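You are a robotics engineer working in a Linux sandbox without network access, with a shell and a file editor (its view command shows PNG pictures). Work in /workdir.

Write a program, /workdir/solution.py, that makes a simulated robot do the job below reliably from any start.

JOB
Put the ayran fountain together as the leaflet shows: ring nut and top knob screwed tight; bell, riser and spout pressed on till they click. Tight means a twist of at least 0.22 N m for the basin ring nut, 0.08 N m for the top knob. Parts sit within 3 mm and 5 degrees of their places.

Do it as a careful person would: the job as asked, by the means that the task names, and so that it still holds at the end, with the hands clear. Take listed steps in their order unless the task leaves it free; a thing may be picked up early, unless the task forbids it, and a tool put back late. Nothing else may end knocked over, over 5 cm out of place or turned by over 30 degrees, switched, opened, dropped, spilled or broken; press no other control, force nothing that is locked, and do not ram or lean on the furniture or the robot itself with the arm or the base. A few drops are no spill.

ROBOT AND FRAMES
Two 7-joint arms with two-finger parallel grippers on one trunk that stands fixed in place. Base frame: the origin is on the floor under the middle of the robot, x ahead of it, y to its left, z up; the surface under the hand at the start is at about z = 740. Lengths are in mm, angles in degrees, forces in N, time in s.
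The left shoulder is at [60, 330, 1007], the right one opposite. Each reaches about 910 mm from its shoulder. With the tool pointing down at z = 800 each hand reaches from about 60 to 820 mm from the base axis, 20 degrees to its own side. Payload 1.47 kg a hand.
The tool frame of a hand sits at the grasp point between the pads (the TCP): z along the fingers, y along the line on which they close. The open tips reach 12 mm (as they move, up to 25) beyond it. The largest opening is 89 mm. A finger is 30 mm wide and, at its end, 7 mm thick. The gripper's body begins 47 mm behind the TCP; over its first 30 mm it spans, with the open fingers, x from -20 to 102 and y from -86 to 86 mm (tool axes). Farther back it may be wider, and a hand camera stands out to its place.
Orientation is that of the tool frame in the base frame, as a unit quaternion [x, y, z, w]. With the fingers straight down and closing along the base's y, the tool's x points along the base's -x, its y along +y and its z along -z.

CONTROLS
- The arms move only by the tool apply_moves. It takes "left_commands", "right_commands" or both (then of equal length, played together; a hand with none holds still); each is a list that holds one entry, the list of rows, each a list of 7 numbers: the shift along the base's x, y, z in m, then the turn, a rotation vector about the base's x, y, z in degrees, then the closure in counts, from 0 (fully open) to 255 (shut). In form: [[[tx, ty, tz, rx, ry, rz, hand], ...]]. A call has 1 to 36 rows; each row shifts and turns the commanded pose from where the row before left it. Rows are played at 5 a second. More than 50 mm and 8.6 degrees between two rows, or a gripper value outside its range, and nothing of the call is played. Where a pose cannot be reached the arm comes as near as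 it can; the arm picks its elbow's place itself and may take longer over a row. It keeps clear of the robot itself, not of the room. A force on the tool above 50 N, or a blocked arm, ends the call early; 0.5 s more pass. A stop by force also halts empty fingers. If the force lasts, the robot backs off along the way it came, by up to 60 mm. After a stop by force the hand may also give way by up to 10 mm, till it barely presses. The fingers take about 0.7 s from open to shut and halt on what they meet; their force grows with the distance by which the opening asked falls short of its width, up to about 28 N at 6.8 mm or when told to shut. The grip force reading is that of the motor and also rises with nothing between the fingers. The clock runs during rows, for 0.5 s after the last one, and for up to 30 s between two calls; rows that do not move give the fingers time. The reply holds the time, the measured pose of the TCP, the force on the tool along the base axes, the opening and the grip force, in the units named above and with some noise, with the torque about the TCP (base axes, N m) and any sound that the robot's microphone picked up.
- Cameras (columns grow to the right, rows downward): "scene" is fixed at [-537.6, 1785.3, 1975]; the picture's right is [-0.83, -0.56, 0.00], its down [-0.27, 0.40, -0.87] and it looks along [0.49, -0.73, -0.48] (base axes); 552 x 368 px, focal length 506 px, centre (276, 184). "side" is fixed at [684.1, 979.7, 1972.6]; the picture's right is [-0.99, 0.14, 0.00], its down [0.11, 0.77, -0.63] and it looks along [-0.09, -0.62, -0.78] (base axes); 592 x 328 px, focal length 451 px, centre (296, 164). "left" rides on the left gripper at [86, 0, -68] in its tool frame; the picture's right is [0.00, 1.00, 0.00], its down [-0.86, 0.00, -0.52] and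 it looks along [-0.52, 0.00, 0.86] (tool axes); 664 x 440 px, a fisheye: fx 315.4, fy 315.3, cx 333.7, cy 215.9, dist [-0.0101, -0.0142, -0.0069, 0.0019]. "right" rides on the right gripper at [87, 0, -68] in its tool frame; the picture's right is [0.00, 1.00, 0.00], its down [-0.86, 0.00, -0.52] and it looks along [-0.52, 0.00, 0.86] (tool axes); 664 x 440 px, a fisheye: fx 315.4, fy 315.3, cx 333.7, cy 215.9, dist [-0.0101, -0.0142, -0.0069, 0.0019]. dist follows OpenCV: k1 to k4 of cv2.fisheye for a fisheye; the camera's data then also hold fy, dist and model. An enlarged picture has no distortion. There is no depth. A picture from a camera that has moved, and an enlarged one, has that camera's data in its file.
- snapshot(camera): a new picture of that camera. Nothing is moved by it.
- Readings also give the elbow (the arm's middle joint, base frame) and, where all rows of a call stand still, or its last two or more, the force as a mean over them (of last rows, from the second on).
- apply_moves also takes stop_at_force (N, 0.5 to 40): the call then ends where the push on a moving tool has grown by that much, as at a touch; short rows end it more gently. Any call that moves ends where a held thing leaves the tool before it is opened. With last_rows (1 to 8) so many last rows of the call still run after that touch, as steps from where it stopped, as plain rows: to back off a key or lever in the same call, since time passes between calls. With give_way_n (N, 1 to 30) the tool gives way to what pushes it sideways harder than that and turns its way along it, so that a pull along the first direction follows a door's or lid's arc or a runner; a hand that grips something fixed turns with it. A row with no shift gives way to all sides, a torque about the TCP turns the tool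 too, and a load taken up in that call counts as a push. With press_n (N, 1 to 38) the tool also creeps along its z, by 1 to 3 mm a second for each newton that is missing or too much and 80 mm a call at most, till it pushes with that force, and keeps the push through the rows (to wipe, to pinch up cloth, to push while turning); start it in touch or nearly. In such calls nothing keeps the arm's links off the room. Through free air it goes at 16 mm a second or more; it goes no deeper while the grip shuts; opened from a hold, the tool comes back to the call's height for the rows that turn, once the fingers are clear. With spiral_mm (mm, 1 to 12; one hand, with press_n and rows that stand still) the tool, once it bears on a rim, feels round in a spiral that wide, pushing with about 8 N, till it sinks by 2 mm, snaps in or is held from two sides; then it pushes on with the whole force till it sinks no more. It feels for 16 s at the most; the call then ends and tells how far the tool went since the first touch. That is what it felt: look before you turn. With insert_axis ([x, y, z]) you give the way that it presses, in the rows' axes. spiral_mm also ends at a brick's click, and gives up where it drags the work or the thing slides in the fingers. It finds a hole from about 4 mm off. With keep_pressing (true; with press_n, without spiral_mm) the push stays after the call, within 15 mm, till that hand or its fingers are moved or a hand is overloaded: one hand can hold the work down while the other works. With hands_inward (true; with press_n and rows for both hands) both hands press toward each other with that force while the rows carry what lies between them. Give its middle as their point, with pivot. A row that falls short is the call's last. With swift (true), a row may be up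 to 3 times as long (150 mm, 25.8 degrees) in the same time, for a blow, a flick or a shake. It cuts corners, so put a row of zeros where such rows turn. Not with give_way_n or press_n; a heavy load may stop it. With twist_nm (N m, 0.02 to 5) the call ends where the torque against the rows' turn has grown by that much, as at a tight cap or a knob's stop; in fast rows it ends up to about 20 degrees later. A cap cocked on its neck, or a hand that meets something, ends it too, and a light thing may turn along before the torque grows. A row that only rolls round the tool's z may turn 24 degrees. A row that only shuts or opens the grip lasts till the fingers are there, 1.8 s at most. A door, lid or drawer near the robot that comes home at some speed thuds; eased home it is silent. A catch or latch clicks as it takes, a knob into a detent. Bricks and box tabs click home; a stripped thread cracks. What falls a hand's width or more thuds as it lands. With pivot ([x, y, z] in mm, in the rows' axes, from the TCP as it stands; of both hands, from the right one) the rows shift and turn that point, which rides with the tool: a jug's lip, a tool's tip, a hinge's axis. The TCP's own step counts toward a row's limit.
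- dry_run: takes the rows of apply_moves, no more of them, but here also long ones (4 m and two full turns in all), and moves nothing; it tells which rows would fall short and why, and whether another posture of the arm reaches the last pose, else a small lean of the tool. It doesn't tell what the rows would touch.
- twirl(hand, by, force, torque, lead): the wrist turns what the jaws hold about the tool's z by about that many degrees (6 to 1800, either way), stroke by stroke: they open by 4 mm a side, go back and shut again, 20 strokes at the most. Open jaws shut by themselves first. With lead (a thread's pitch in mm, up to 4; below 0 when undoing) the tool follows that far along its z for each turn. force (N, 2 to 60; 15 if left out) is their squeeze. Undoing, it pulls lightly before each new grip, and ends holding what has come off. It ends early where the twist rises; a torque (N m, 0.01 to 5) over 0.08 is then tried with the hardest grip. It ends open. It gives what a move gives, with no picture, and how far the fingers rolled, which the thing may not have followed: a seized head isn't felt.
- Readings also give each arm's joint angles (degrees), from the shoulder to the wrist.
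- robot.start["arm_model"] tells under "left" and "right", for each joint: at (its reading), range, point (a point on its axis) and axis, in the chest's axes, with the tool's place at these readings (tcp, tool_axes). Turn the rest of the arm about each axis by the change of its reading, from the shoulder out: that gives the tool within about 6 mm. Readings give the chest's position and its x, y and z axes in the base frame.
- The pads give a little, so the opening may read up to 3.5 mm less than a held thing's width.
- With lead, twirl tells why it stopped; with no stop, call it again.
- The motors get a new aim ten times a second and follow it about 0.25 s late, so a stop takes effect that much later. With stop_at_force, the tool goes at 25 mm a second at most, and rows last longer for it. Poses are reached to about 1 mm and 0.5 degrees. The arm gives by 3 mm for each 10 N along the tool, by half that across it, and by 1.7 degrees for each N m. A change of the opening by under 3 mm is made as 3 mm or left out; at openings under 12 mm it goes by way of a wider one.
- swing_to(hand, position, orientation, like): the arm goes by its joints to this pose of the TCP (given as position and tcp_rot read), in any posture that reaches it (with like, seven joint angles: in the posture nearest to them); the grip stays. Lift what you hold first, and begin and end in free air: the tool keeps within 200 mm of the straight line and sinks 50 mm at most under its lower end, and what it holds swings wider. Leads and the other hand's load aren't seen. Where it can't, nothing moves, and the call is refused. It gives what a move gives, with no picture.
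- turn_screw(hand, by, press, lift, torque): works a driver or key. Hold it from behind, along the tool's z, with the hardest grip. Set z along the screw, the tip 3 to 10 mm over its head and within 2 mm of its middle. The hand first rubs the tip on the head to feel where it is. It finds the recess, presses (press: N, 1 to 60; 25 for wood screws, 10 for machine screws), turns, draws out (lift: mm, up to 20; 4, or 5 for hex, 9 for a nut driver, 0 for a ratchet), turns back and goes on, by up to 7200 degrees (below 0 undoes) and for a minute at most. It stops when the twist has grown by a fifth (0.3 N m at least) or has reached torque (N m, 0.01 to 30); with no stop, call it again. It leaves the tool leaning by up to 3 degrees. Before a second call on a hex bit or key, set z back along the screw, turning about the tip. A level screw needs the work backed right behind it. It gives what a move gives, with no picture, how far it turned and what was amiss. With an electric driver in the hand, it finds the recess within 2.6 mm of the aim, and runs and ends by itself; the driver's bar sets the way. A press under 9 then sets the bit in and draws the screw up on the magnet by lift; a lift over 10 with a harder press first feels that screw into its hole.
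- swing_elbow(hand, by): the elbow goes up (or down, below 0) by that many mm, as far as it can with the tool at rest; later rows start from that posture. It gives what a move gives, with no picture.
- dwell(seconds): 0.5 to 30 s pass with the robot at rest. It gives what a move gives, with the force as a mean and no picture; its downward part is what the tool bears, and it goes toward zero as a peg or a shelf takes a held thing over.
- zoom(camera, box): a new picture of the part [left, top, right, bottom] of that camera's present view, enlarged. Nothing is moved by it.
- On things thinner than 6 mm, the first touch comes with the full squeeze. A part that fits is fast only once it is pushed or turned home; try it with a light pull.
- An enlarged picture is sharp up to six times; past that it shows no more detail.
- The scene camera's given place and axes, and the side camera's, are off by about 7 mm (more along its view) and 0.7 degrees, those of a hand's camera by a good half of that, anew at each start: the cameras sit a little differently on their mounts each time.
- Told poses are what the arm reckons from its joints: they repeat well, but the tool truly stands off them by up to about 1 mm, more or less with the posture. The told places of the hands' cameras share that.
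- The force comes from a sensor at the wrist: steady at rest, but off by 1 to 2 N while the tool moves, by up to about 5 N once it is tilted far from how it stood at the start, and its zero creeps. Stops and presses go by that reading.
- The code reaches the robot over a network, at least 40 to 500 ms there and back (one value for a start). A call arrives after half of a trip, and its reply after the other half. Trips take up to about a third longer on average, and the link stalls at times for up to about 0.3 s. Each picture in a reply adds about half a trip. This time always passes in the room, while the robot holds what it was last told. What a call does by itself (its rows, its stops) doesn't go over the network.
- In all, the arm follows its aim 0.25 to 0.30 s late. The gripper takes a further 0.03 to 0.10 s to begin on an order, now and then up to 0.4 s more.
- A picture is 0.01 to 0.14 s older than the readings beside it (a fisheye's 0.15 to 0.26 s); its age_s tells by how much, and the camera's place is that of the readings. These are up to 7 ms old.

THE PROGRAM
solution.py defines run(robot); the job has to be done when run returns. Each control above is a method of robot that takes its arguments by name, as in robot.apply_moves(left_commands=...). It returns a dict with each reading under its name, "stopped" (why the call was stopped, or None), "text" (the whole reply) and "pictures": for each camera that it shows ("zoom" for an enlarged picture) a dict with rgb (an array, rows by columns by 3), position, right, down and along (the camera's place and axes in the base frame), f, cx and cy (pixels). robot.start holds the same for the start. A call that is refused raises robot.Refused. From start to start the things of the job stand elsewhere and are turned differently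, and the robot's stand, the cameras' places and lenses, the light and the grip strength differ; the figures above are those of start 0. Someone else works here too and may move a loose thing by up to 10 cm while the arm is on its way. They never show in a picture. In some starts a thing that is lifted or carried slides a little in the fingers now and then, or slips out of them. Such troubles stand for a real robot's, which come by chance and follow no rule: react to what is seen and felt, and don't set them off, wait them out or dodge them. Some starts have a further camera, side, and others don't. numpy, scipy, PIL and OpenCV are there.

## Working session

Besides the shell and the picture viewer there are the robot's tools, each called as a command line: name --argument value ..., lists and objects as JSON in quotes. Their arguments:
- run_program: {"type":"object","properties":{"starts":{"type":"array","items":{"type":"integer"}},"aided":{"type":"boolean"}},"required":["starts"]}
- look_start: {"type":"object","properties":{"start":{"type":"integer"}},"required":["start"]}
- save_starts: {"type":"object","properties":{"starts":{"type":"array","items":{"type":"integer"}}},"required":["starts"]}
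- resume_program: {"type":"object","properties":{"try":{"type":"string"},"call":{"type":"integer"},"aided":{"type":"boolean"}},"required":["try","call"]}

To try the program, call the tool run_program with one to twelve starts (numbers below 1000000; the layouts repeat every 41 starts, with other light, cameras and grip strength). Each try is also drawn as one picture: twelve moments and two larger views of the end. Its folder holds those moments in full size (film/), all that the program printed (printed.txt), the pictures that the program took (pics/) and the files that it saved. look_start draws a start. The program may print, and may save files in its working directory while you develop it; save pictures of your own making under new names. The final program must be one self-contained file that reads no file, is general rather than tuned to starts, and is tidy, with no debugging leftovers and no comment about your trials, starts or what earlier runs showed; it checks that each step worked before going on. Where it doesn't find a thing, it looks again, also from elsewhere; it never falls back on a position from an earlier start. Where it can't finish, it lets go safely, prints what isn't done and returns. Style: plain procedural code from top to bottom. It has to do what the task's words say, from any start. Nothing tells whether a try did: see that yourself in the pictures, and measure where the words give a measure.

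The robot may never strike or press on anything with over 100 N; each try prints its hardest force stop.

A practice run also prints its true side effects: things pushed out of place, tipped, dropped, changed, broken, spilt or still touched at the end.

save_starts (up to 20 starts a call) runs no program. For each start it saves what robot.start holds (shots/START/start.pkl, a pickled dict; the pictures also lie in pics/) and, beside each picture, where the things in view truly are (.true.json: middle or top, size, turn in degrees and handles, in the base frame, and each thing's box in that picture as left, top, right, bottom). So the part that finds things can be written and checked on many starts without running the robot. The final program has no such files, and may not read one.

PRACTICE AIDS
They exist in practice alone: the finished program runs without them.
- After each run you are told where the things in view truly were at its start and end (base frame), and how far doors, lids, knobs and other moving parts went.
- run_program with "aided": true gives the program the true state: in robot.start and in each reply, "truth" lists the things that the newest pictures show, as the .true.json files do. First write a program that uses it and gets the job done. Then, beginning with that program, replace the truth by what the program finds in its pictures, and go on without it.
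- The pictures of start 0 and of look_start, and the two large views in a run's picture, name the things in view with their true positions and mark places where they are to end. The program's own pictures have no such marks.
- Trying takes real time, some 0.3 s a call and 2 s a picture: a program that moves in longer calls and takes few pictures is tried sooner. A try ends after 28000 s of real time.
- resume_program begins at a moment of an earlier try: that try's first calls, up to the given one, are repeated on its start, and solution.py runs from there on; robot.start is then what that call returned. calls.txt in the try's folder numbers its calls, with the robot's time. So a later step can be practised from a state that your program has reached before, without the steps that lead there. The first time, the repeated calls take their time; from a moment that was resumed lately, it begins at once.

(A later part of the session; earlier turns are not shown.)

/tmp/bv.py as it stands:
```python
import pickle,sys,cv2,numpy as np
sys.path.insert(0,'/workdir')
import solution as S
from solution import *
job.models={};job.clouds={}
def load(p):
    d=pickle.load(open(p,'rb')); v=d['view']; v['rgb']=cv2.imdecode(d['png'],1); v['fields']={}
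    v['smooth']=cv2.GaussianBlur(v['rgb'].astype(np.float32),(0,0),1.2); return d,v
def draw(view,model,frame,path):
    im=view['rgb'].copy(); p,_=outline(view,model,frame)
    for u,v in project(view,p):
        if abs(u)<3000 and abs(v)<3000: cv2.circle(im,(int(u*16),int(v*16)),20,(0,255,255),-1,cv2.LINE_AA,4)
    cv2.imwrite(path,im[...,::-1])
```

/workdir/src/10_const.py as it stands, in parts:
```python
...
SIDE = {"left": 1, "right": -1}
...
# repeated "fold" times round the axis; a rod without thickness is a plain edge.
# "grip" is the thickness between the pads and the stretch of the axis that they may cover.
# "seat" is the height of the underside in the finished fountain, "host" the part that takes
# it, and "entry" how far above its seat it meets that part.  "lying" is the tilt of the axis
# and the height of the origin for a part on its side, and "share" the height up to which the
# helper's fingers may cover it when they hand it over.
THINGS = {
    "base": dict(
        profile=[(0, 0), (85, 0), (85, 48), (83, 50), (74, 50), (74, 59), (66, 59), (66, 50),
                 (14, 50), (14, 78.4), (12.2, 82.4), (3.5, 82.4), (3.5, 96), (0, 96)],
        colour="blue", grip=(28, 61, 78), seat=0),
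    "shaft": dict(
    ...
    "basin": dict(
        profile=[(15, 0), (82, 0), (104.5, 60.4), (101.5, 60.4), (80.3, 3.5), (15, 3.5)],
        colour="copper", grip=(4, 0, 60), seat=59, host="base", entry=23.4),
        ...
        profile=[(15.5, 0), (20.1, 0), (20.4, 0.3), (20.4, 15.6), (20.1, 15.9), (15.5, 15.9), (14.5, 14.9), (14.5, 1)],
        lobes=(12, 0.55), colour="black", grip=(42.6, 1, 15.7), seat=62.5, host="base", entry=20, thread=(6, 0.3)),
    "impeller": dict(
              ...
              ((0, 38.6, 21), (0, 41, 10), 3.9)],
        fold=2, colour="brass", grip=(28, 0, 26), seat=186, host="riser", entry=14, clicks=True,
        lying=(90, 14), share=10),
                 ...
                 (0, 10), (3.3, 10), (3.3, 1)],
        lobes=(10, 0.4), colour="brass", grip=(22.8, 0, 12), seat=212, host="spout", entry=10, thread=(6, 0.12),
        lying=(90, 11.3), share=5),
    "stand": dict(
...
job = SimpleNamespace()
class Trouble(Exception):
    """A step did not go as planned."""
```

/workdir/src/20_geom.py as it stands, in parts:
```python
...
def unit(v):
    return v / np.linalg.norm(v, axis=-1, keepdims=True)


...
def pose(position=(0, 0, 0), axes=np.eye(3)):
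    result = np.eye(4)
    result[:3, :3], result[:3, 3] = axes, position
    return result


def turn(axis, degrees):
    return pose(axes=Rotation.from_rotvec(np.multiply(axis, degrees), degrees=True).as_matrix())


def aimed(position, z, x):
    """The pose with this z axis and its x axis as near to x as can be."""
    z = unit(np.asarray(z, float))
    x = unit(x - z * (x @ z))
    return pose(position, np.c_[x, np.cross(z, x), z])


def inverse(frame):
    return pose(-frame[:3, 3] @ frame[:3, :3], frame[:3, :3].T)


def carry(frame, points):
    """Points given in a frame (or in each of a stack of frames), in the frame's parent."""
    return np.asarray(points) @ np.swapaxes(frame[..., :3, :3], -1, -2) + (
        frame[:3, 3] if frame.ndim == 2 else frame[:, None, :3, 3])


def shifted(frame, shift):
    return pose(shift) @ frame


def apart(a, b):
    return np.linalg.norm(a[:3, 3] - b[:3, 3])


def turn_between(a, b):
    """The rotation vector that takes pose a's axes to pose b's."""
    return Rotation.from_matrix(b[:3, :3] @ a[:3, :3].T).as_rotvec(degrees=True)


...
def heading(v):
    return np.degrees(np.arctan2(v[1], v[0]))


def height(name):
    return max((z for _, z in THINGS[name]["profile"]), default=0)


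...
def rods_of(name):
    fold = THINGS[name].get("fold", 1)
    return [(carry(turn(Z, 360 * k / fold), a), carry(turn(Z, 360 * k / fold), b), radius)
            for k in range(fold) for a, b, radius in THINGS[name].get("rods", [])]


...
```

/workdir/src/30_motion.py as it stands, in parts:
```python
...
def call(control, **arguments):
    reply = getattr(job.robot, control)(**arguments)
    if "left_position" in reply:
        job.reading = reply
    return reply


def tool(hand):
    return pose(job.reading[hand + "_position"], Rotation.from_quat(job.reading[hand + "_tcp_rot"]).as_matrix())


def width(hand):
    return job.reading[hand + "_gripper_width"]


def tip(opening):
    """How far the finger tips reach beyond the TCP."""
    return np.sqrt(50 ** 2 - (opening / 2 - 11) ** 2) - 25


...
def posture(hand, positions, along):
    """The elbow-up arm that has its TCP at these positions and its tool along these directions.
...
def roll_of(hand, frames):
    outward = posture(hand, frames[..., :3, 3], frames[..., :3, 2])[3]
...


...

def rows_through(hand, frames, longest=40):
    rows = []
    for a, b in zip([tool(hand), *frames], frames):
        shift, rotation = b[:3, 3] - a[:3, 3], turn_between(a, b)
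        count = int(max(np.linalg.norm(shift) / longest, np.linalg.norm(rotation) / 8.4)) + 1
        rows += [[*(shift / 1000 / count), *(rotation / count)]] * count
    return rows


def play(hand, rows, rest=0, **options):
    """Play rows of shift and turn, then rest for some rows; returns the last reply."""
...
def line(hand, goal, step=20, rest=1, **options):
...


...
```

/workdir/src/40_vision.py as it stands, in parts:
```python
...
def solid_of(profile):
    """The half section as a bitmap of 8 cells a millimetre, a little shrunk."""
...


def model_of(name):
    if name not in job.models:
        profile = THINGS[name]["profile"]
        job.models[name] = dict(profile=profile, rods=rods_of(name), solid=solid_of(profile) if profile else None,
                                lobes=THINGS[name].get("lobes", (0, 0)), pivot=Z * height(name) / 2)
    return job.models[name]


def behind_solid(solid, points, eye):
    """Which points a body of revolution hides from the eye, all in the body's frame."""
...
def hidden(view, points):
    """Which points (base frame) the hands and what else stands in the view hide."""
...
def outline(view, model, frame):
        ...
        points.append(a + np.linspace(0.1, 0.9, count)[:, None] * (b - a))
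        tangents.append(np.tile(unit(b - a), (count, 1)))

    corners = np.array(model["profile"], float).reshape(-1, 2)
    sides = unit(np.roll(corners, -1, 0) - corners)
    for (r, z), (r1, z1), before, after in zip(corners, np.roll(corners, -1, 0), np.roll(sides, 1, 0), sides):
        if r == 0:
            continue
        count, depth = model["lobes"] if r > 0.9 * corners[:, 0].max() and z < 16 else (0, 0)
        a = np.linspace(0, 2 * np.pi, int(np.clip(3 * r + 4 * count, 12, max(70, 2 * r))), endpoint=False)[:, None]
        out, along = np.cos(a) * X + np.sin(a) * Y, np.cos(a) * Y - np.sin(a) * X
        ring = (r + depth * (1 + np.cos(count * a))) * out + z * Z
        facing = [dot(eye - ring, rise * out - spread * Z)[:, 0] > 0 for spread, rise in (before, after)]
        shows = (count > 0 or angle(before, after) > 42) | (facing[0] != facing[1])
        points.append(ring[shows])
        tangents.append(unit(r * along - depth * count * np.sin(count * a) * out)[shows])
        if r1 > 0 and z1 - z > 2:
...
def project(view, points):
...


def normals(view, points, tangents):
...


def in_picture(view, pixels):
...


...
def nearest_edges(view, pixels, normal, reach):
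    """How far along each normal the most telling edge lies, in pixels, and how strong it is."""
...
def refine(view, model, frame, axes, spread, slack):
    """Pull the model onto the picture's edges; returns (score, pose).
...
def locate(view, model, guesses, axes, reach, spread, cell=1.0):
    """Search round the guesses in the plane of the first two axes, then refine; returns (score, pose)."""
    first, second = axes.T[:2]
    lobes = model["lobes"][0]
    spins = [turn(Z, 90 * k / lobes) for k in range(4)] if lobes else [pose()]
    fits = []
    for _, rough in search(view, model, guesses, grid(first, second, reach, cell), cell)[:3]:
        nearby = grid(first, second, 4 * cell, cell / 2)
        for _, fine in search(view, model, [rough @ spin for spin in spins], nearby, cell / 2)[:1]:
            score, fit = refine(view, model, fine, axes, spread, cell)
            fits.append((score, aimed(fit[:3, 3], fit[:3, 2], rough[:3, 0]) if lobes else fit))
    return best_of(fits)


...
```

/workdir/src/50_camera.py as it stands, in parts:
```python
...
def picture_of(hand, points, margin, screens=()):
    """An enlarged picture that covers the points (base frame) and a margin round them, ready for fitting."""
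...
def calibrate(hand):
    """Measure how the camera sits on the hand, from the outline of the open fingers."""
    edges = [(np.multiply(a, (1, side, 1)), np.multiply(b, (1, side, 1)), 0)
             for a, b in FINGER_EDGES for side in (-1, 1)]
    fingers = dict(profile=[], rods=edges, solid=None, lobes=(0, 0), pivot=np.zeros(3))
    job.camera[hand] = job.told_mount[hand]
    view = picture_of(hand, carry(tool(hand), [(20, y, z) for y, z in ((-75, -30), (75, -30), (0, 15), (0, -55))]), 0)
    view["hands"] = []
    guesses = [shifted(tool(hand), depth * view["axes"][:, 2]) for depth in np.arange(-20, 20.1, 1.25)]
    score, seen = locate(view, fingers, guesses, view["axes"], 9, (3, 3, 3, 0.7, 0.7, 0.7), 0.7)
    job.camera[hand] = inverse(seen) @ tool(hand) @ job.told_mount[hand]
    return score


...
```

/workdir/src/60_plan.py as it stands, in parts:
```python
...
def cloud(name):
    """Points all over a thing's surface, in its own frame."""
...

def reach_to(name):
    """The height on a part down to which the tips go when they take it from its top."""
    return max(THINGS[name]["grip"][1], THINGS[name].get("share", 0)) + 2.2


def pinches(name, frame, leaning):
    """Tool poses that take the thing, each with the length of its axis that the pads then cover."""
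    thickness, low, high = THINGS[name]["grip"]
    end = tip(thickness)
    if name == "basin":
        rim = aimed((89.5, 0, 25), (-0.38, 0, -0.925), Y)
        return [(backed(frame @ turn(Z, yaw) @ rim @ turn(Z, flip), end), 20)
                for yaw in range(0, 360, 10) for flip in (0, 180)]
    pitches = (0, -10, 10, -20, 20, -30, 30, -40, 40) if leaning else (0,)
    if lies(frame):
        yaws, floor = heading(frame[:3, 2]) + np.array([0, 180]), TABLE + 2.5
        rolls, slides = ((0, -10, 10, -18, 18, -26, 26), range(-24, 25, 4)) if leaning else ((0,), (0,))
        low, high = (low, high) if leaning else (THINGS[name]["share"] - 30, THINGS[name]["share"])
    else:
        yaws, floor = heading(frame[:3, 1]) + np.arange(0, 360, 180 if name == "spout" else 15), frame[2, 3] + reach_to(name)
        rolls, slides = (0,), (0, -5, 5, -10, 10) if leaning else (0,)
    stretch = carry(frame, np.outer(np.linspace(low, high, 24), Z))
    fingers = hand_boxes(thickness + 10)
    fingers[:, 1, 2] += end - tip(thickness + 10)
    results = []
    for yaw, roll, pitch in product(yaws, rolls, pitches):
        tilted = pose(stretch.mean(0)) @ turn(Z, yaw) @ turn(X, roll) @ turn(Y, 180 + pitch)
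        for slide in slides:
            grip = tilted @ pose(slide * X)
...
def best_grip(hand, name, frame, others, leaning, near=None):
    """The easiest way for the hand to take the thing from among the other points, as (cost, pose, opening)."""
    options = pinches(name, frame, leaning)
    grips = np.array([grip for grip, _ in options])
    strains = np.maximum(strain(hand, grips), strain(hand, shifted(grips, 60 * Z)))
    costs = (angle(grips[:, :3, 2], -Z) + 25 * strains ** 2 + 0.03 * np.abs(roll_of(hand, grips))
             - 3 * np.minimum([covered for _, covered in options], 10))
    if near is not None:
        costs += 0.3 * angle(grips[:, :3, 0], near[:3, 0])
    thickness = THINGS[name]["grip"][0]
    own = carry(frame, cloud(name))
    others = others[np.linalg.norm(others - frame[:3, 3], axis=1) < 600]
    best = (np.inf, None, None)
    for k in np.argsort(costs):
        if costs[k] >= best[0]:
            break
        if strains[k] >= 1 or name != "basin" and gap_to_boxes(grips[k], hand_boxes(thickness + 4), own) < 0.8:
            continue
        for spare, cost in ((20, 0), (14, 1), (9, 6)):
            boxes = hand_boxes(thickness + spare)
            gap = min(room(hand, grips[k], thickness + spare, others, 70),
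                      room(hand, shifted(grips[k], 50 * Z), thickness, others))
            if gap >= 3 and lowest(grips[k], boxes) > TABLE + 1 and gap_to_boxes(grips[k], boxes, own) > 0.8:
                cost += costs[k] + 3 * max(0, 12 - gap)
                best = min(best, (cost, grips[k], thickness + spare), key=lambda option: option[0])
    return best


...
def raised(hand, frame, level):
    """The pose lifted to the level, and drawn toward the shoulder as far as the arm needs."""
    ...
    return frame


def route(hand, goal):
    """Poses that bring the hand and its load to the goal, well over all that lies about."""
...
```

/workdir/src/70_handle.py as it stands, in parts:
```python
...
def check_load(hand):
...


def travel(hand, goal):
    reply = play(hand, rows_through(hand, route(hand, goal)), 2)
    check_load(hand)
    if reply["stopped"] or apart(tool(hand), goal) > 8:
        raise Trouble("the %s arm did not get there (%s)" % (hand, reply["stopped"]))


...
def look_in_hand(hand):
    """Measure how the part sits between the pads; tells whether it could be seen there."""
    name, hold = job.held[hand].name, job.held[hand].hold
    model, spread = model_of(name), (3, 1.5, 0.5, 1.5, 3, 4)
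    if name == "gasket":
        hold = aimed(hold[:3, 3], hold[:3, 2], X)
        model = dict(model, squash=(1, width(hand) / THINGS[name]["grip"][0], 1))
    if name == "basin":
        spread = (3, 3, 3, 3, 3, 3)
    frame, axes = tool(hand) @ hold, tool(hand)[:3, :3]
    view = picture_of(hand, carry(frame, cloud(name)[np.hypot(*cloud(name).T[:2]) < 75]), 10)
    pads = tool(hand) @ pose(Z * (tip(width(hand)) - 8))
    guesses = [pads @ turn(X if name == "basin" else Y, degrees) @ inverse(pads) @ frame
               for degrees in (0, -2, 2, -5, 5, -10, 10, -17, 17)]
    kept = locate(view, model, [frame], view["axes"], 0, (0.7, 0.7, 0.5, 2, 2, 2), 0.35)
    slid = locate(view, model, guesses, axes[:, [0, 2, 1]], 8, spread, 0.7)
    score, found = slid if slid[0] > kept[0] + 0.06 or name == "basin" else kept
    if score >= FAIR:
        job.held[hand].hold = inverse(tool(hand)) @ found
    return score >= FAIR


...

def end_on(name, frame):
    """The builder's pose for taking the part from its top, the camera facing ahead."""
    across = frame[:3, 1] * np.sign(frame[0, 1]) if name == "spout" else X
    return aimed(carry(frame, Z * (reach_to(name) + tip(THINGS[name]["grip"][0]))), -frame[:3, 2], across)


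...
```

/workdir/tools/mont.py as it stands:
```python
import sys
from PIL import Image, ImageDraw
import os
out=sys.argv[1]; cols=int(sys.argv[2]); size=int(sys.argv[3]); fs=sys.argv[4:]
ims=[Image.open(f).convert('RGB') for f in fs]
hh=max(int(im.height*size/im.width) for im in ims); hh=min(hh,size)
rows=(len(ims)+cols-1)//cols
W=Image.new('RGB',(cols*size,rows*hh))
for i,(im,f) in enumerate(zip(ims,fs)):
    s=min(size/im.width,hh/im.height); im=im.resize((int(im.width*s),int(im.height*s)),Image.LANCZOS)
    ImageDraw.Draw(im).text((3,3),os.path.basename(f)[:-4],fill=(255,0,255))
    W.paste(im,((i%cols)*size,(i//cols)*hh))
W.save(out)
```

View /tmp/m.png

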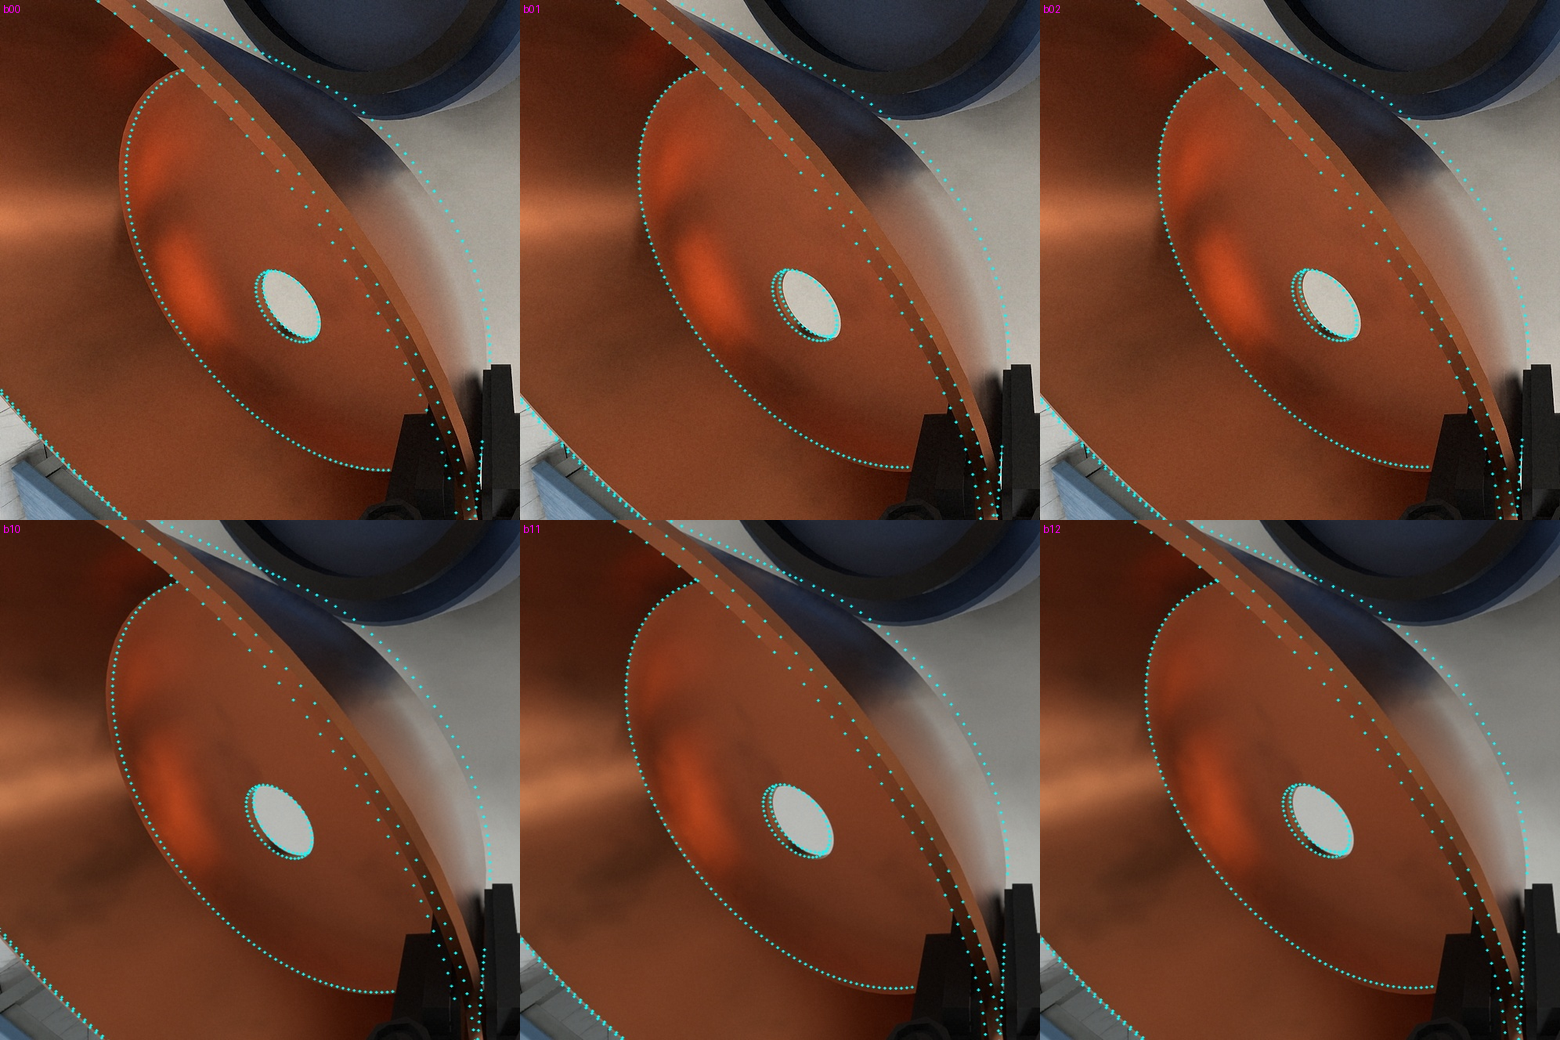

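```bash
cd /workdir; python3 - <<'E'
exec(open('/tmp/bv.py').read())
import glob
from scipy.optimize import minimize
V=[]
for p in sorted(glob.glob('/workdir/runs/024*/v_*.pkl')):
    d,v=load(p)
    if d['name']==['basin'] and (d['who'] in('look_closely','check_seat') or p.endswith(('145_36.pkl','120_35.pkl'))): V.append((d,v,p))
print([(d['who'],p[-22:]) for d,v,p in V])
def mk(prof): return dict(profile=prof,rods=[],solid=solid_of(prof),lobes=(0,0),pivot=Z*30)
prof=THINGS['basin']['profile']; m=mk(prof)
rng=np.random.default_rng(0)
k=0
for d,v,p in V:
    if d['who']!='look_in_hand': continue
    T=v['hands'][0][0]; G=d['guess']; P=T@pose(Z*(tip(5.2)-8))
    model=dict(m,pivot=carry(inverse(G),P[:3,3]))
    res=[]
    for a in (-4,-2,0,2,4):
        for y in (-1.5,0,1.5,3):
            for z in (-3,0,3):
                s,F=refine(v,model,P@pose((0,y,z))@turn(X,a)@inverse(P)@G,T[:3,:3],(3,3,3,3,3,3),1.0)
                res.append((s,F))
    res.sort(key=lambda r:-r[0])
    for s,F in res[:4]:
        print(p[-14:],'%.2f'%s,(inverse(T)@F)[:3,3].round(1),'pad moved',((carry(F,model['pivot'])-P[:3,3])@T[:3,:3]).round(1),(turn_between(G,F)@T[:3,:3]).round(1))
    draw(v,model,res[0][1],'/tmp/b%d.jpg'%k); k+=1
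E
python3 tools/mont.py /tmp/m.png 2 664 /tmp/b0.jpg /tmp/b1.jpg
```

```text
[('look_closely', '24_start0/v_137_35.pkl'), ('look_in_hand', '24_start0/v_145_36.pkl'), ('check_seat', '24_start0/v_161_42.pkl'), ('look_closely', '4_start17/v_112_34.pkl'), ('look_in_hand', '4_start17/v_120_35.pkl'), ('check_seat', '4_start17/v_132_38.pkl')]
0/v_145_36.pkl 0.52 [  0.5 -69.   80.9] pad moved [ 0.2  2.9 -0.8] [-0.5 -0.1  0.3]
0/v_145_36.pkl 0.48 [ -0.  -70.8  83.8] pad moved [0.  1.6 2.7] [-0.1 -0.1  0. ]
0/v_145_36.pkl 0.43 [  0.4 -68.9  81. ] pad moved [ 0.1  1.2 -2.6] [-2.1 -0.   0.2]
0/v_145_36.pkl 0.40 [ -0.6 -70.9  81.4] pad moved [-0.2 -0.3 -1.7] [-1.7  0.  -0.4]
7/v_120_35.pkl 0.52 [  0.2 -69.2  81.4] pad moved [-0.1  2.9  0.3] [-0.  -0.3  0. ]
7/v_120_35.pkl 0.51 [ -0.3 -71.3  85.4] pad moved [-0.2  1.2  4.8] [ 0.4 -0.2 -0.3]
7/v_120_35.pkl 0.47 [  0.3 -69.   81.2] pad moved [-0.   1.1 -2.1] [-1.8 -0.2  0.1]
7/v_120_35.pkl 0.42 [  0.4 -69.7  80.9] pad moved [-0.   0.  -2.7] [-2.1 -0.  -0.1]
```

View /tmp/m.png

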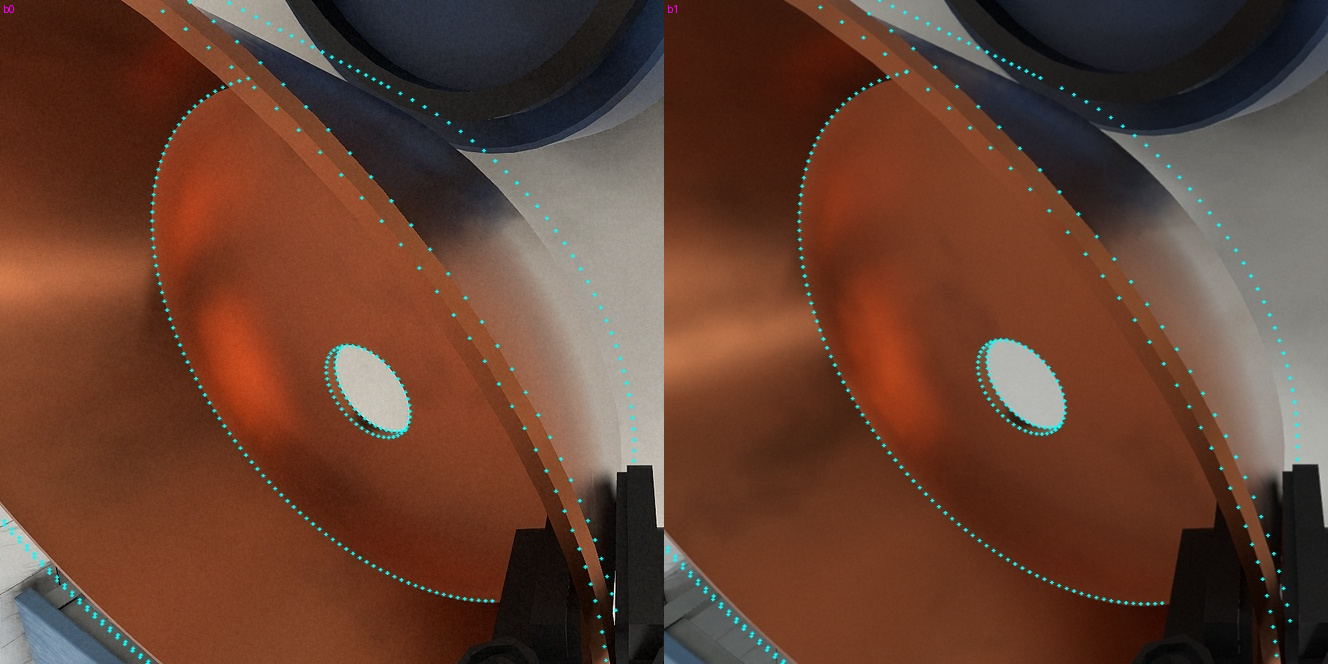

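```bash
cd /workdir; cat > /tmp/bfit.py <<'E'
exec(open('/tmp/bv.py').read())
import glob
from scipy.optimize import least_squares
V=[]
for p in sorted(glob.glob('/workdir/runs/024*/v_*.pkl')):
    d,v=load(p)
    if d['name']==['basin'] and (d['who'] in('look_closely','check_seat') or p.endswith(('145_36.pkl','120_35.pkl'))): V.append((d,v,p))
def mk(prof): return dict(profile=prof,rods=[],solid=solid_of(prof),lobes=(0,0),pivot=Z*30)
for k,(d,v,p) in enumerate(V):
    draw(v,mk(THINGS['basin']['profile']),d['found'],'/tmp/b%d.jpg'%k)
E
python3 /tmp/bfit.py; python3 - <<'E'
import cv2
a=cv2.imread('/tmp/b0.jpg'); b=cv2.imread('/tmp/b2.jpg'); c=cv2.imread('/tmp/b3.jpg'); d=cv2.imread('/tmp/b5.jpg')
import numpy as np
def cr(i,x0,y0,s): return cv2.resize(i[y0:y0+s,x0:x0+s],(760,760),interpolation=cv2.INTER_CUBIC)
cv2.imwrite('/tmp/m.png',np.hstack([cr(a,230,290,330),cr(b,190,120,470)]))
E
```

```text
(no output)
```

View /tmp/m.png

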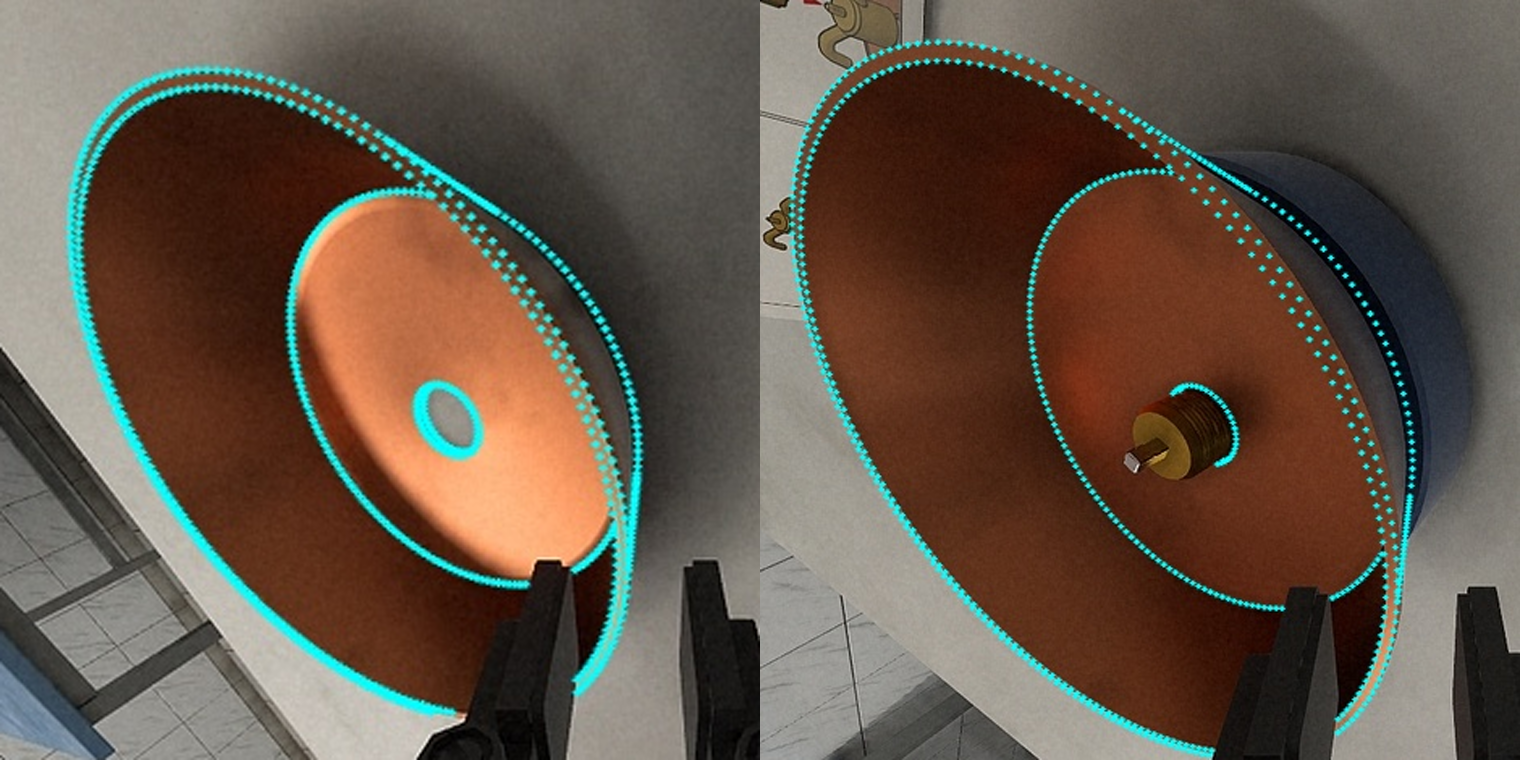

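```bash
cd /workdir; cat >> /tmp/bfit.py <<'E'
prof=np.array(THINGS['basin']['profile'],float)
poses=[d['found'].copy() for d,v,p in V]
for k,(d,v,p) in enumerate(V):
    if d['who']=='look_in_hand': poses[k]=shifted(d['guess'],v['hands'][0][0][:3,:3]@(0,2.5,0))
    else: poses[k]=pose((*poses[k][:2,3],740 if d['who']=='look_closely' else 799))
prof[1]=(79,0)
def ringpts(r,z,n=240):
    a=np.linspace(0,2*np.pi,n,endpoint=False)[:,None]
    return np.c_[r*np.cos(a),r*np.sin(a),z+0*a], np.c_[-np.sin(a),np.cos(a),0*a]
free=[(1,0),(2,0),(2,1),(3,0),(3,1),(4,0),(4,1),(0,0),(5,1)]
for it,reach_mm in enumerate([2.5,2.5,2,1.5,1.5,1.2,1,1,.8,.8,.8]):
    m=mk([tuple(x) for x in prof]); obs=[]
    for k,(d,v,p) in enumerate(V):
        F=poses[k]; eye=carry(inverse(F),v['eye'])
        for j,(r,z) in enumerate(prof):
            P,T=ringpts(r,z,240 if r>50 else 60)
            ok=~behind_solid(m['solid'],P,eye); W=carry(F,P); ok&=~hidden(v,W); ok&=in_picture(v,project(v,W))
            if j==1: ok&=(P[:,:2]@eye[:2]>0)
            if d['who']=='check_seat' and j in(0,5): ok[:]=False
            idx=np.where(ok)[0]
            if len(idx)<3: continue
            px=project(v,W[idx]); n=normals(v,W[idx],T[idx]@F[:3,:3].T)
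            sc=np.median(v['f']/((W[idx]-v['eye'])@v['axes'][:,2]))
            off,st=nearest_edges(v,px,n,max(3,reach_mm*sc))
            obs.append((k,j,idx,px+n*off[:,None],n,st/(st+5),240 if r>50 else 60))
    def build(x):
        pr=prof.copy()
        for i,(a,b) in enumerate(free): pr[a,b]+=x[i]
        pr[5,0]=pr[0,0]
        ps=[]
        for k,(d,v,p) in enumerate(V):
            q=x[len(free)+6*k:len(free)+6*k+6]
            if d['who']!='look_in_hand': q=q*(1,1,0,0,0,0)
            ps.append(pose(q[:3])@poses[k]@turn(q[3:]*(1,1,0),1))
        return pr,ps
    def res(x):
        pr,ps=build(x); out=[x*0.05]
        for k,j,idx,tg,n,w,N in obs:
            P,_=ringpts(*pr[j],N)
            out.append(((project(V[k][1],carry(ps[k],P[idx]))-tg)*n).sum(1)*w)
        return np.concatenate(out)
    s=least_squares(res,np.zeros(len(free)+6*len(V)),loss='cauchy',f_scale=1.0,max_nfev=12)
    prof,poses=build(s.x)
    print(it,prof.round(1).tolist(),'%.0f'%s.cost)
for k,(d,v,p) in enumerate(V):
    draw(v,mk([tuple(x) for x in prof]),poses[k],'/tmp/b%d.jpg'%k)
    T=v['hands'][0][0]
    print(d['who'],poses[k][:3,3].round(1),(inverse(T)@poses[k])[:3,3].round(1),(turn_between(d['guess'],poses[k])@T[:3,:3]).round(1))
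E
time python3 /tmp/bfit.py;python3 tools/mont.py /tmp/m.png 2 664 /tmp/b1.jpg /tmp/b2.jpg
```

```text
0 [[14.9, 0.0], [79.9, 0.0], [105.1, 59.5], [102.1, 60.0], [80.4, 4.2], [14.9, 3.0]] 649
1 [[14.9, 0.0], [80.3, 0.0], [105.3, 59.2], [102.2, 59.8], [80.4, 4.2], [14.9, 2.8]] 668
2 [[14.9, 0.0], [80.4, 0.0], [105.4, 59.2], [102.3, 59.7], [80.4, 4.1], [14.9, 2.7]] 628
3 [[15.0, 0.0], [80.4, 0.0], [105.3, 59.2], [102.3, 59.7], [80.4, 4.2], [15.0, 2.8]] 573
4 [[15.0, 0.0], [80.4, 0.0], [105.4, 59.1], [102.3, 59.6], [80.4, 4.1], [15.0, 2.8]] 573
5 [[15.0, 0.0], [80.4, 0.0], [105.4, 59.1], [102.3, 59.6], [80.4, 4.2], [15.0, 2.8]] 536
6 [[15.0, 0.0], [80.5, 0.0], [105.4, 59.1], [102.3, 59.6], [80.4, 4.2], [15.0, 2.9]] 495
7 [[15.0, 0.0], [80.6, 0.0], [105.4, 59.1], [102.4, 59.6], [80.4, 4.2], [15.0, 2.9]] 481
8 [[15.0, 0.0], [80.8, 0.0], [105.4, 59.1], [102.4, 59.6], [80.4, 4.2], [15.0, 2.9]] 440
9 [[15.0, 0.0], [80.8, 0.0], [105.4, 59.0], [102.4, 59.5], [80.4, 4.2], [15.0, 2.9]] 429
10 [[15.0, 0.0], [80.9, 0.0], [105.4, 59.0], [102.4, 59.5], [80.4, 4.2], [15.0, 2.8]] 424
look_closely [587.6 371.5 740. ] [ -1.2 -75.5 141.3] [0. 0. 0.]
look_in_hand [575.7 245.4 859.2] [ -0.4 -70.   82.2] [-1. -0.  0.]
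check_seat [654.9 129.  799. ] [ -1.7 -72.6 146.2] [ -0.3 -14.9 -33.9]
look_closely [705.6 463.8 740. ] [ -1.8 -76.  141. ] [-0. -0. -0.]
look_in_hand [511.8 206.6 859.6] [ -0.6 -70.   82.5] [-0.6 -0.1  0.1]
check_seat [586.4  86.6 799. ] [ -1.9 -72.1 150. ] [ -0.  -15.4 -35.8]
real	0m9.857s
user	0m16.274s
sys	0m0.112s
```

View /tmp/m.png

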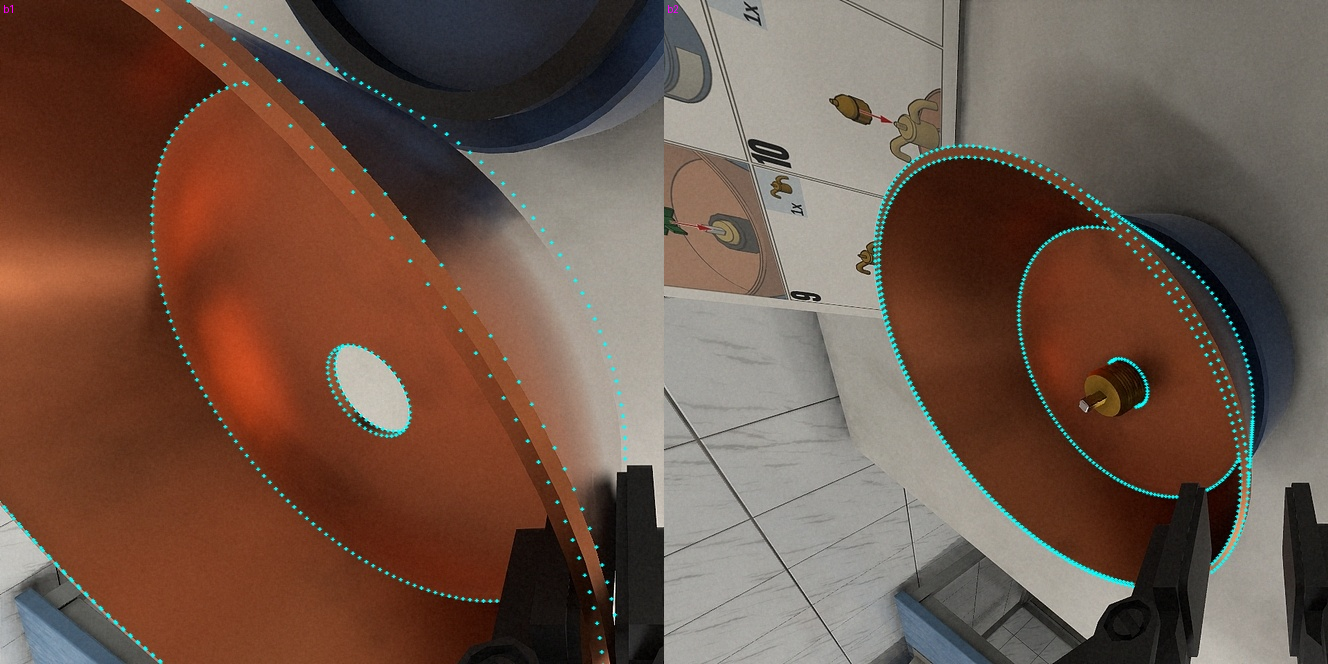

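```bash
cd /workdir; cp -r src /tmp/src_bak2; python3 - <<'E'
import re
def sub(f,a,b,n=1):
    s=open('src/'+f).read(); assert s.count(a)>=1,(f,a); open('src/'+f,'w').write(s.replace(a,b) if n==0 else s.replace(a,b,n))
sub('10_const.py','[(15, 0), (82, 0), (104.5, 60.4), (101.5, 60.4), (80.3, 3.5), (15, 3.5)]','[(15, 0), (80, 0), (105.2, 59.3), (102.3, 59.8), (80.4, 4.2), (15, 2.9)]')
sub('10_const.py','''fold=2, colour="brass", grip=(28, 0, 26), seat=186''','''fold=2, spins=range(-28, 29, 7), colour="brass", grip=(28, 0, 26), seat=186''')
sub('10_const.py','''lobes=(12, 0.55), colour="black", grip=(42.6, 1, 15.7), seat=62.5, host="base", entry=20, thread=(6, 0.3)),''','''lobes=(12, 0.55), spins=(0, 7.5, 15, 22.5), colour="black", grip=(42.6, 1, 15.7),
        seat=62.5, host="base", entry=20, thread=(6, 0.3)),''')
sub('10_const.py','''lobes=(10, 0.4), colour="brass", grip=(22.8, 0, 12), seat=212, host="spout", entry=10, thread=(6, 0.12),
        lying=(90, 11.3), share=5),''','''lobes=(10, 0.4), spins=(0, 9, 18, 27), colour="brass", grip=(22.8, 0, 12),
        seat=212, host="spout", entry=10, thread=(6, 0.12), lying=(90, 11.3), share=5),''')
sub('10_const.py','''# "grip" is the thickness between the pads and the stretch of the axis that they may cover.
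# "seat" is the height of the underside in the finished fountain, "host" the part that takes
# it, and "entry" how far above its seat it meets that part.  "lying" is the tilt of the axis
# and the height of the origin for a part on its side, and "share" the height up to which the
# helper's fingers may cover it when they hand it over.''','''# "lobes" are the number and depth of the ribs round it, and "spins" the turns about its axis
# that a fit tries out.
# "grip" is the thickness between the pads and the stretch of the axis that they may cover.
# "seat" is the height of the underside in the finished fountain, "host" the part that takes
# it, and "entry" how far above its seat it meets that part.  A part either "clicks" home, or
# has a "thread" (its length, and the twist in N m to tighten it with), or just rests there.
# "lying" is the tilt of the axis and the height of the origin for a part on its side, and
# "share" the height up to which the helper's fingers may cover it when they hand it over.''')
sub('40_vision.py','''        job.models[name] = dict(profile=profile, rods=rods_of(name), solid=solid_of(profile) if profile else None,
                                lobes=THINGS[name].get("lobes", (0, 0)), pivot=Z * height(name) / 2)''','''        job.models[name] = dict(THINGS[name], rods=rods_of(name), solid=solid_of(profile) if profile else None,
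                                pivot=Z * height(name) / 2)''')
sub('40_vision.py','''count, depth = model["lobes"] if r > 0.9 * corners[:, 0].max() and z < 16 else (0, 0)''','''count, depth = model.get("lobes", (0, 0)) if r > 0.9 * corners[:, 0].max() and z < 16 else (0, 0)''')
sub('40_vision.py','''    lobes = model["lobes"][0]
    spins = [turn(Z, 90 * k / lobes) for k in range(4)] if lobes else [pose()]
''','''    spins = [turn(Z, degrees) for degrees in model.get("spins", [0])]
''')
sub('40_vision.py','''rough[:3, 0]) if lobes else fit))''','''rough[:3, 0]) if "lobes" in model else fit))''')
sub('50_camera.py','solid=None, lobes=(0, 0), pivot','solid=None, pivot')
sub('60_plan.py','''def reach_to(name):
    """The height on a part down to which the tips go when they take it from its top."""
    return max(THINGS[name]["grip"][1], THINGS[name].get("share", 0)) + 2.2


''','')
sub('60_plan.py','''        yaws, floor = heading(frame[:3, 1]) + np.arange(0, 360, 180 if name == "spout" else 15), frame[2, 3] + reach_to(name)
''','''        yaws = heading(frame[:3, 1]) + np.arange(0, 360, 180 if name == "spout" else 15)
        floor = frame[2, 3] + low + 2.2
''')
sub('60_plan.py','aimed((89.5, 0, 25)','aimed((88, 0, 25)')
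sub('60_plan.py','''    grips = np.array([grip for grip, _ in options])
''','''    grips = np.array([grip for grip, _ in options]).reshape(-1, 4, 4)
''')
sub('70_handle.py','''def end_on(name, frame):
''','''def reach_to(name):
    """The height on a part down to which the builder's tips go when they take it from the helper."""
    return max(THINGS[name]["grip"][1], THINGS[name]["share"]) + 2.2


def end_on(name, frame):
''')
sub('70_handle.py','''def travel(hand, goal):
    reply = play(hand, rows_through(hand, route(hand, goal)), 2)
    check_load(hand)
    if reply["stopped"] or apart(tool(hand), goal) > 8:
        raise Trouble("the %s arm did not get there (%s)" % (hand, reply["stopped"]))
''','''def follow_route(hand, goal):
    reply = play(hand, rows_through(hand, route(hand, goal)), 2)
    check_load(hand)
    if reply["stopped"] or apart(tool(hand), goal) > 8:
        raise Trouble("the %s arm did not get there (%s)" % (hand, reply["stopped"]))


def travel(hand, goal):
    """Go to the goal; an arm that has wound up on its ways to and fro is first unwound in free air."""
    if abs(job.reading[hand + "_joint angles"][2]) > 45:
        line(hand, raised(hand, tool(hand), 1070), rest=2, stop_at_force=None)
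        call("swing_to", hand=hand, position=job.reading[hand + "_position"],
             orientation=job.reading[hand + "_tcp_rot"], like=elbow_up_joints(hand))
    follow_route(hand, goal)
''')
sub('70_handle.py','''        line(hand, raised(hand, tool(hand), 1070), rest=2, stop_at_force=None)
''','''        follow_route(hand, raised(hand, tool(hand), 1070))
''')
sub('30_motion.py','''def rows_through(''','''def elbow_up_joints(hand):
    """Roughly the joint angles that hold the tool where it is with the elbow on top."""
    frame, joints = tool(hand), job.reading[hand + "_joint angles"]
    wrist, _, forearm, _ = posture(hand, frame[:3, 3], frame[:3, 2])
    ahead = unit((wrist - job.shoulder[hand]) * (1, 1, 0))
    aside, elbow = np.cross(Z, ahead), wrist - 351.2 * forearm - job.shoulder[hand]
    lean = heading((elbow[2], elbow @ ahead)) - 5
    twist = heading((frame[:3, 2] @ np.cross(aside, forearm), frame[:3, 2] @ aside))
    angles = (-SIDE[hand] * heading(ahead), lean, 0, joints[3], -SIDE[hand] * twist, joints[5],
              SIDE[hand] * roll_of(hand, frame))
    return [float(a) for a in angles]


def rows_through(''')
sub('70_handle.py','''    model, spread = model_of(name), (3, 1.5, 0.5, 1.5, 3, 4)
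    if name == "gasket":
        hold = aimed(hold[:3, 3], hold[:3, 2], X)
        model = dict(model, squash=(1, width(hand) / THINGS[name]["grip"][0], 1))
    if name == "basin":
        spread = (3, 3, 3, 3, 3, 3)
    frame, axes = tool(hand) @ hold, tool(hand)[:3, :3]
    view = picture_of(hand, carry(frame, cloud(name)[np.hypot(*cloud(name).T[:2]) < 75]), 10)
    pads = tool(hand) @ pose(Z * (tip(width(hand)) - 8))
    guesses = [pads @ turn(X if name == "basin" else Y, degrees) @ inverse(pads) @ frame
               for degrees in (0, -2, 2, -5, 5, -10, 10, -17, 17)]
    kept = locate(view, model, [frame], view["axes"], 0, (0.7, 0.7, 0.5, 2, 2, 2), 0.35)
    slid = locate(view, model, guesses, axes[:, [0, 2, 1]], 8, spread, 0.7)
    score, found = slid if slid[0] > kept[0] + 0.06 or name == "basin" else kept
''','''    model, pads = model_of(name), tool(hand) @ pose(Z * (tip(width(hand)) - 8))
    if name == "gasket":
        hold = aimed(hold[:3, 3], hold[:3, 2], X)
        model = dict(model, squash=(1, width(hand) / THINGS[name]["grip"][0], 1))
    frame, axes = tool(hand) @ hold, tool(hand)[:3, :3]
    if name == "basin":
        model = dict(model, pivot=carry(inverse(frame), pads[:3, 3]))
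    view = picture_of(hand, carry(frame, cloud(name)[np.hypot(*cloud(name).T[:2]) < 75]), 10)
    guesses = [pads @ turn(Y, degrees) @ inverse(pads) @ frame for degrees in (0, -2, 2, -5, 5, -10, 10, -17, 17)]
    kept = locate(view, model, [frame], view["axes"], 0, (0.7, 0.7, 0.5, 2, 2, 2), 0.35)
    slid = locate(view, model, guesses, axes[:, [0, 2, 1]], 8, (3, 1.5, 0.5, 1.5, 3, 4), 0.7)
    score, found = slid if slid[0] > kept[0] + 0.06 else kept
''')
E
tools/b.sh; python3 - <<'E'
exec(open('/tmp/bv.py').read())
for k,p in enumerate(['/workdir/runs/024_start0/v_145_36.pkl','/workdir/runs/024_start17/v_120_35.pkl']):
  d,v=load(p)
  T=v['hands'][0][0]
  for err in [(0,0,0),(1,0,0),(0,1,0),(0,-1,0),(0,0,-1.5),(3,0,-4)]:
    G=shifted(d['guess'],T[:3,:3]@(np.array((0,1.4,-0.57))+err))
    pads=T@pose(Z*(tip(5.2)-8))
    model=dict(model_of('basin'),pivot=carry(inverse(G),pads[:3,3]))
    guesses=[pads @ turn(Y, degrees) @ inverse(pads) @ G for degrees in (0, -2, 2, -5, 5, -10, 10, -17, 17)]
    kept = locate(v, model, [G], v["axes"], 0, (0.7, 0.7, 0.5, 2, 2, 2), 0.35)
    slid = locate(v, model, guesses, T[:3,:3][:, [0, 2, 1]], 8, (3, 1.5, 0.5, 1.5, 3, 4), 0.7)
    print(k,err,*['%.2f %s %s'%(s,(inverse(T)@F)[:3,3].round(1),(turn_between(G,F)@T[:3,:3]).round(1)) for s,F in (kept,slid)])
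E
```

```text
0 (0, 0, 0) 0.25 [ -0.  -71.3  81. ] [-0.  -0.2  0. ] 0.62 [ -1.9 -71.   84.6] [-0.3  0.   0.3]
0 (1, 0, 0) 0.24 [  0.3 -71.   80.2] [ 0.2  0.  -0.2] 0.62 [ -1.9 -71.   84.5] [-0.3  0.1  0.3]
0 (0, 1, 0) 0.29 [  0.2 -68.8  80.6] [ 0.1  0.3 -0.1] 0.55 [ -1.9 -70.6  84.5] [-0.2 -0.   0.1]
0 (0, -1, 0) 0.25 [ -0.  -71.1  80.9] [ 0.1 -0.1 -0.1] 0.64 [ -1.7 -71.2  84.6] [-0.5 -0.2  0.2]
0 (0, 0, -1.5) 0.24 [  0.1 -70.7  79.3] [ 0.2 -0.2 -0.1] 0.60 [ -1.7 -71.   84.5] [-0.3 -0.1  0.1]
0 (3, 0, -4) 0.16 [  2.7 -70.7  76.5] [ 0.  -0.2 -0.1] 0.59 [ -1.8 -71.   84.7] [-0.3 -0.1  0. ]
1 (0, 0, 0) 0.41 [  0.4 -69.2  80.7] [-0.3  0.2 -0.1] 0.62 [ -1.6 -70.7  84.2] [-0.2  0.1  0.1]
1 (1, 0, 0) 0.33 [  0.8 -69.3  80.1] [-0.1  0.3 -0.2] 0.62 [ -1.5 -70.7  84.3] [ 0.  -0.  -0.1]
1 (0, 1, 0) 0.39 [  1.  -68.5  81.4] [-0.3 -0.2  0. ] 0.62 [ -1.  -69.5  82.3] [-0.3  0.1  0.3]
1 (0, -1, 0) 0.23 [  0.  -72.3  80.6] [-0.   0.  -0.1] 0.62 [ -1.6 -71.   84.5] [-0.1 -0.1  0.1]
1 (0, 0, -1.5) 0.27 [  1.6 -69.5  79.6] [-0.1  0.1  0.1] 0.62 [ -1.6 -70.7  84.1] [-0.2  0.1  0.1]
1 (3, 0, -4) 0.17 [  3.  -69.5  76.5] [ 0.  -0.2 -0.1] 0.61 [ -1.2 -70.6  83.8] [-0.2  0.  -0. ]
```

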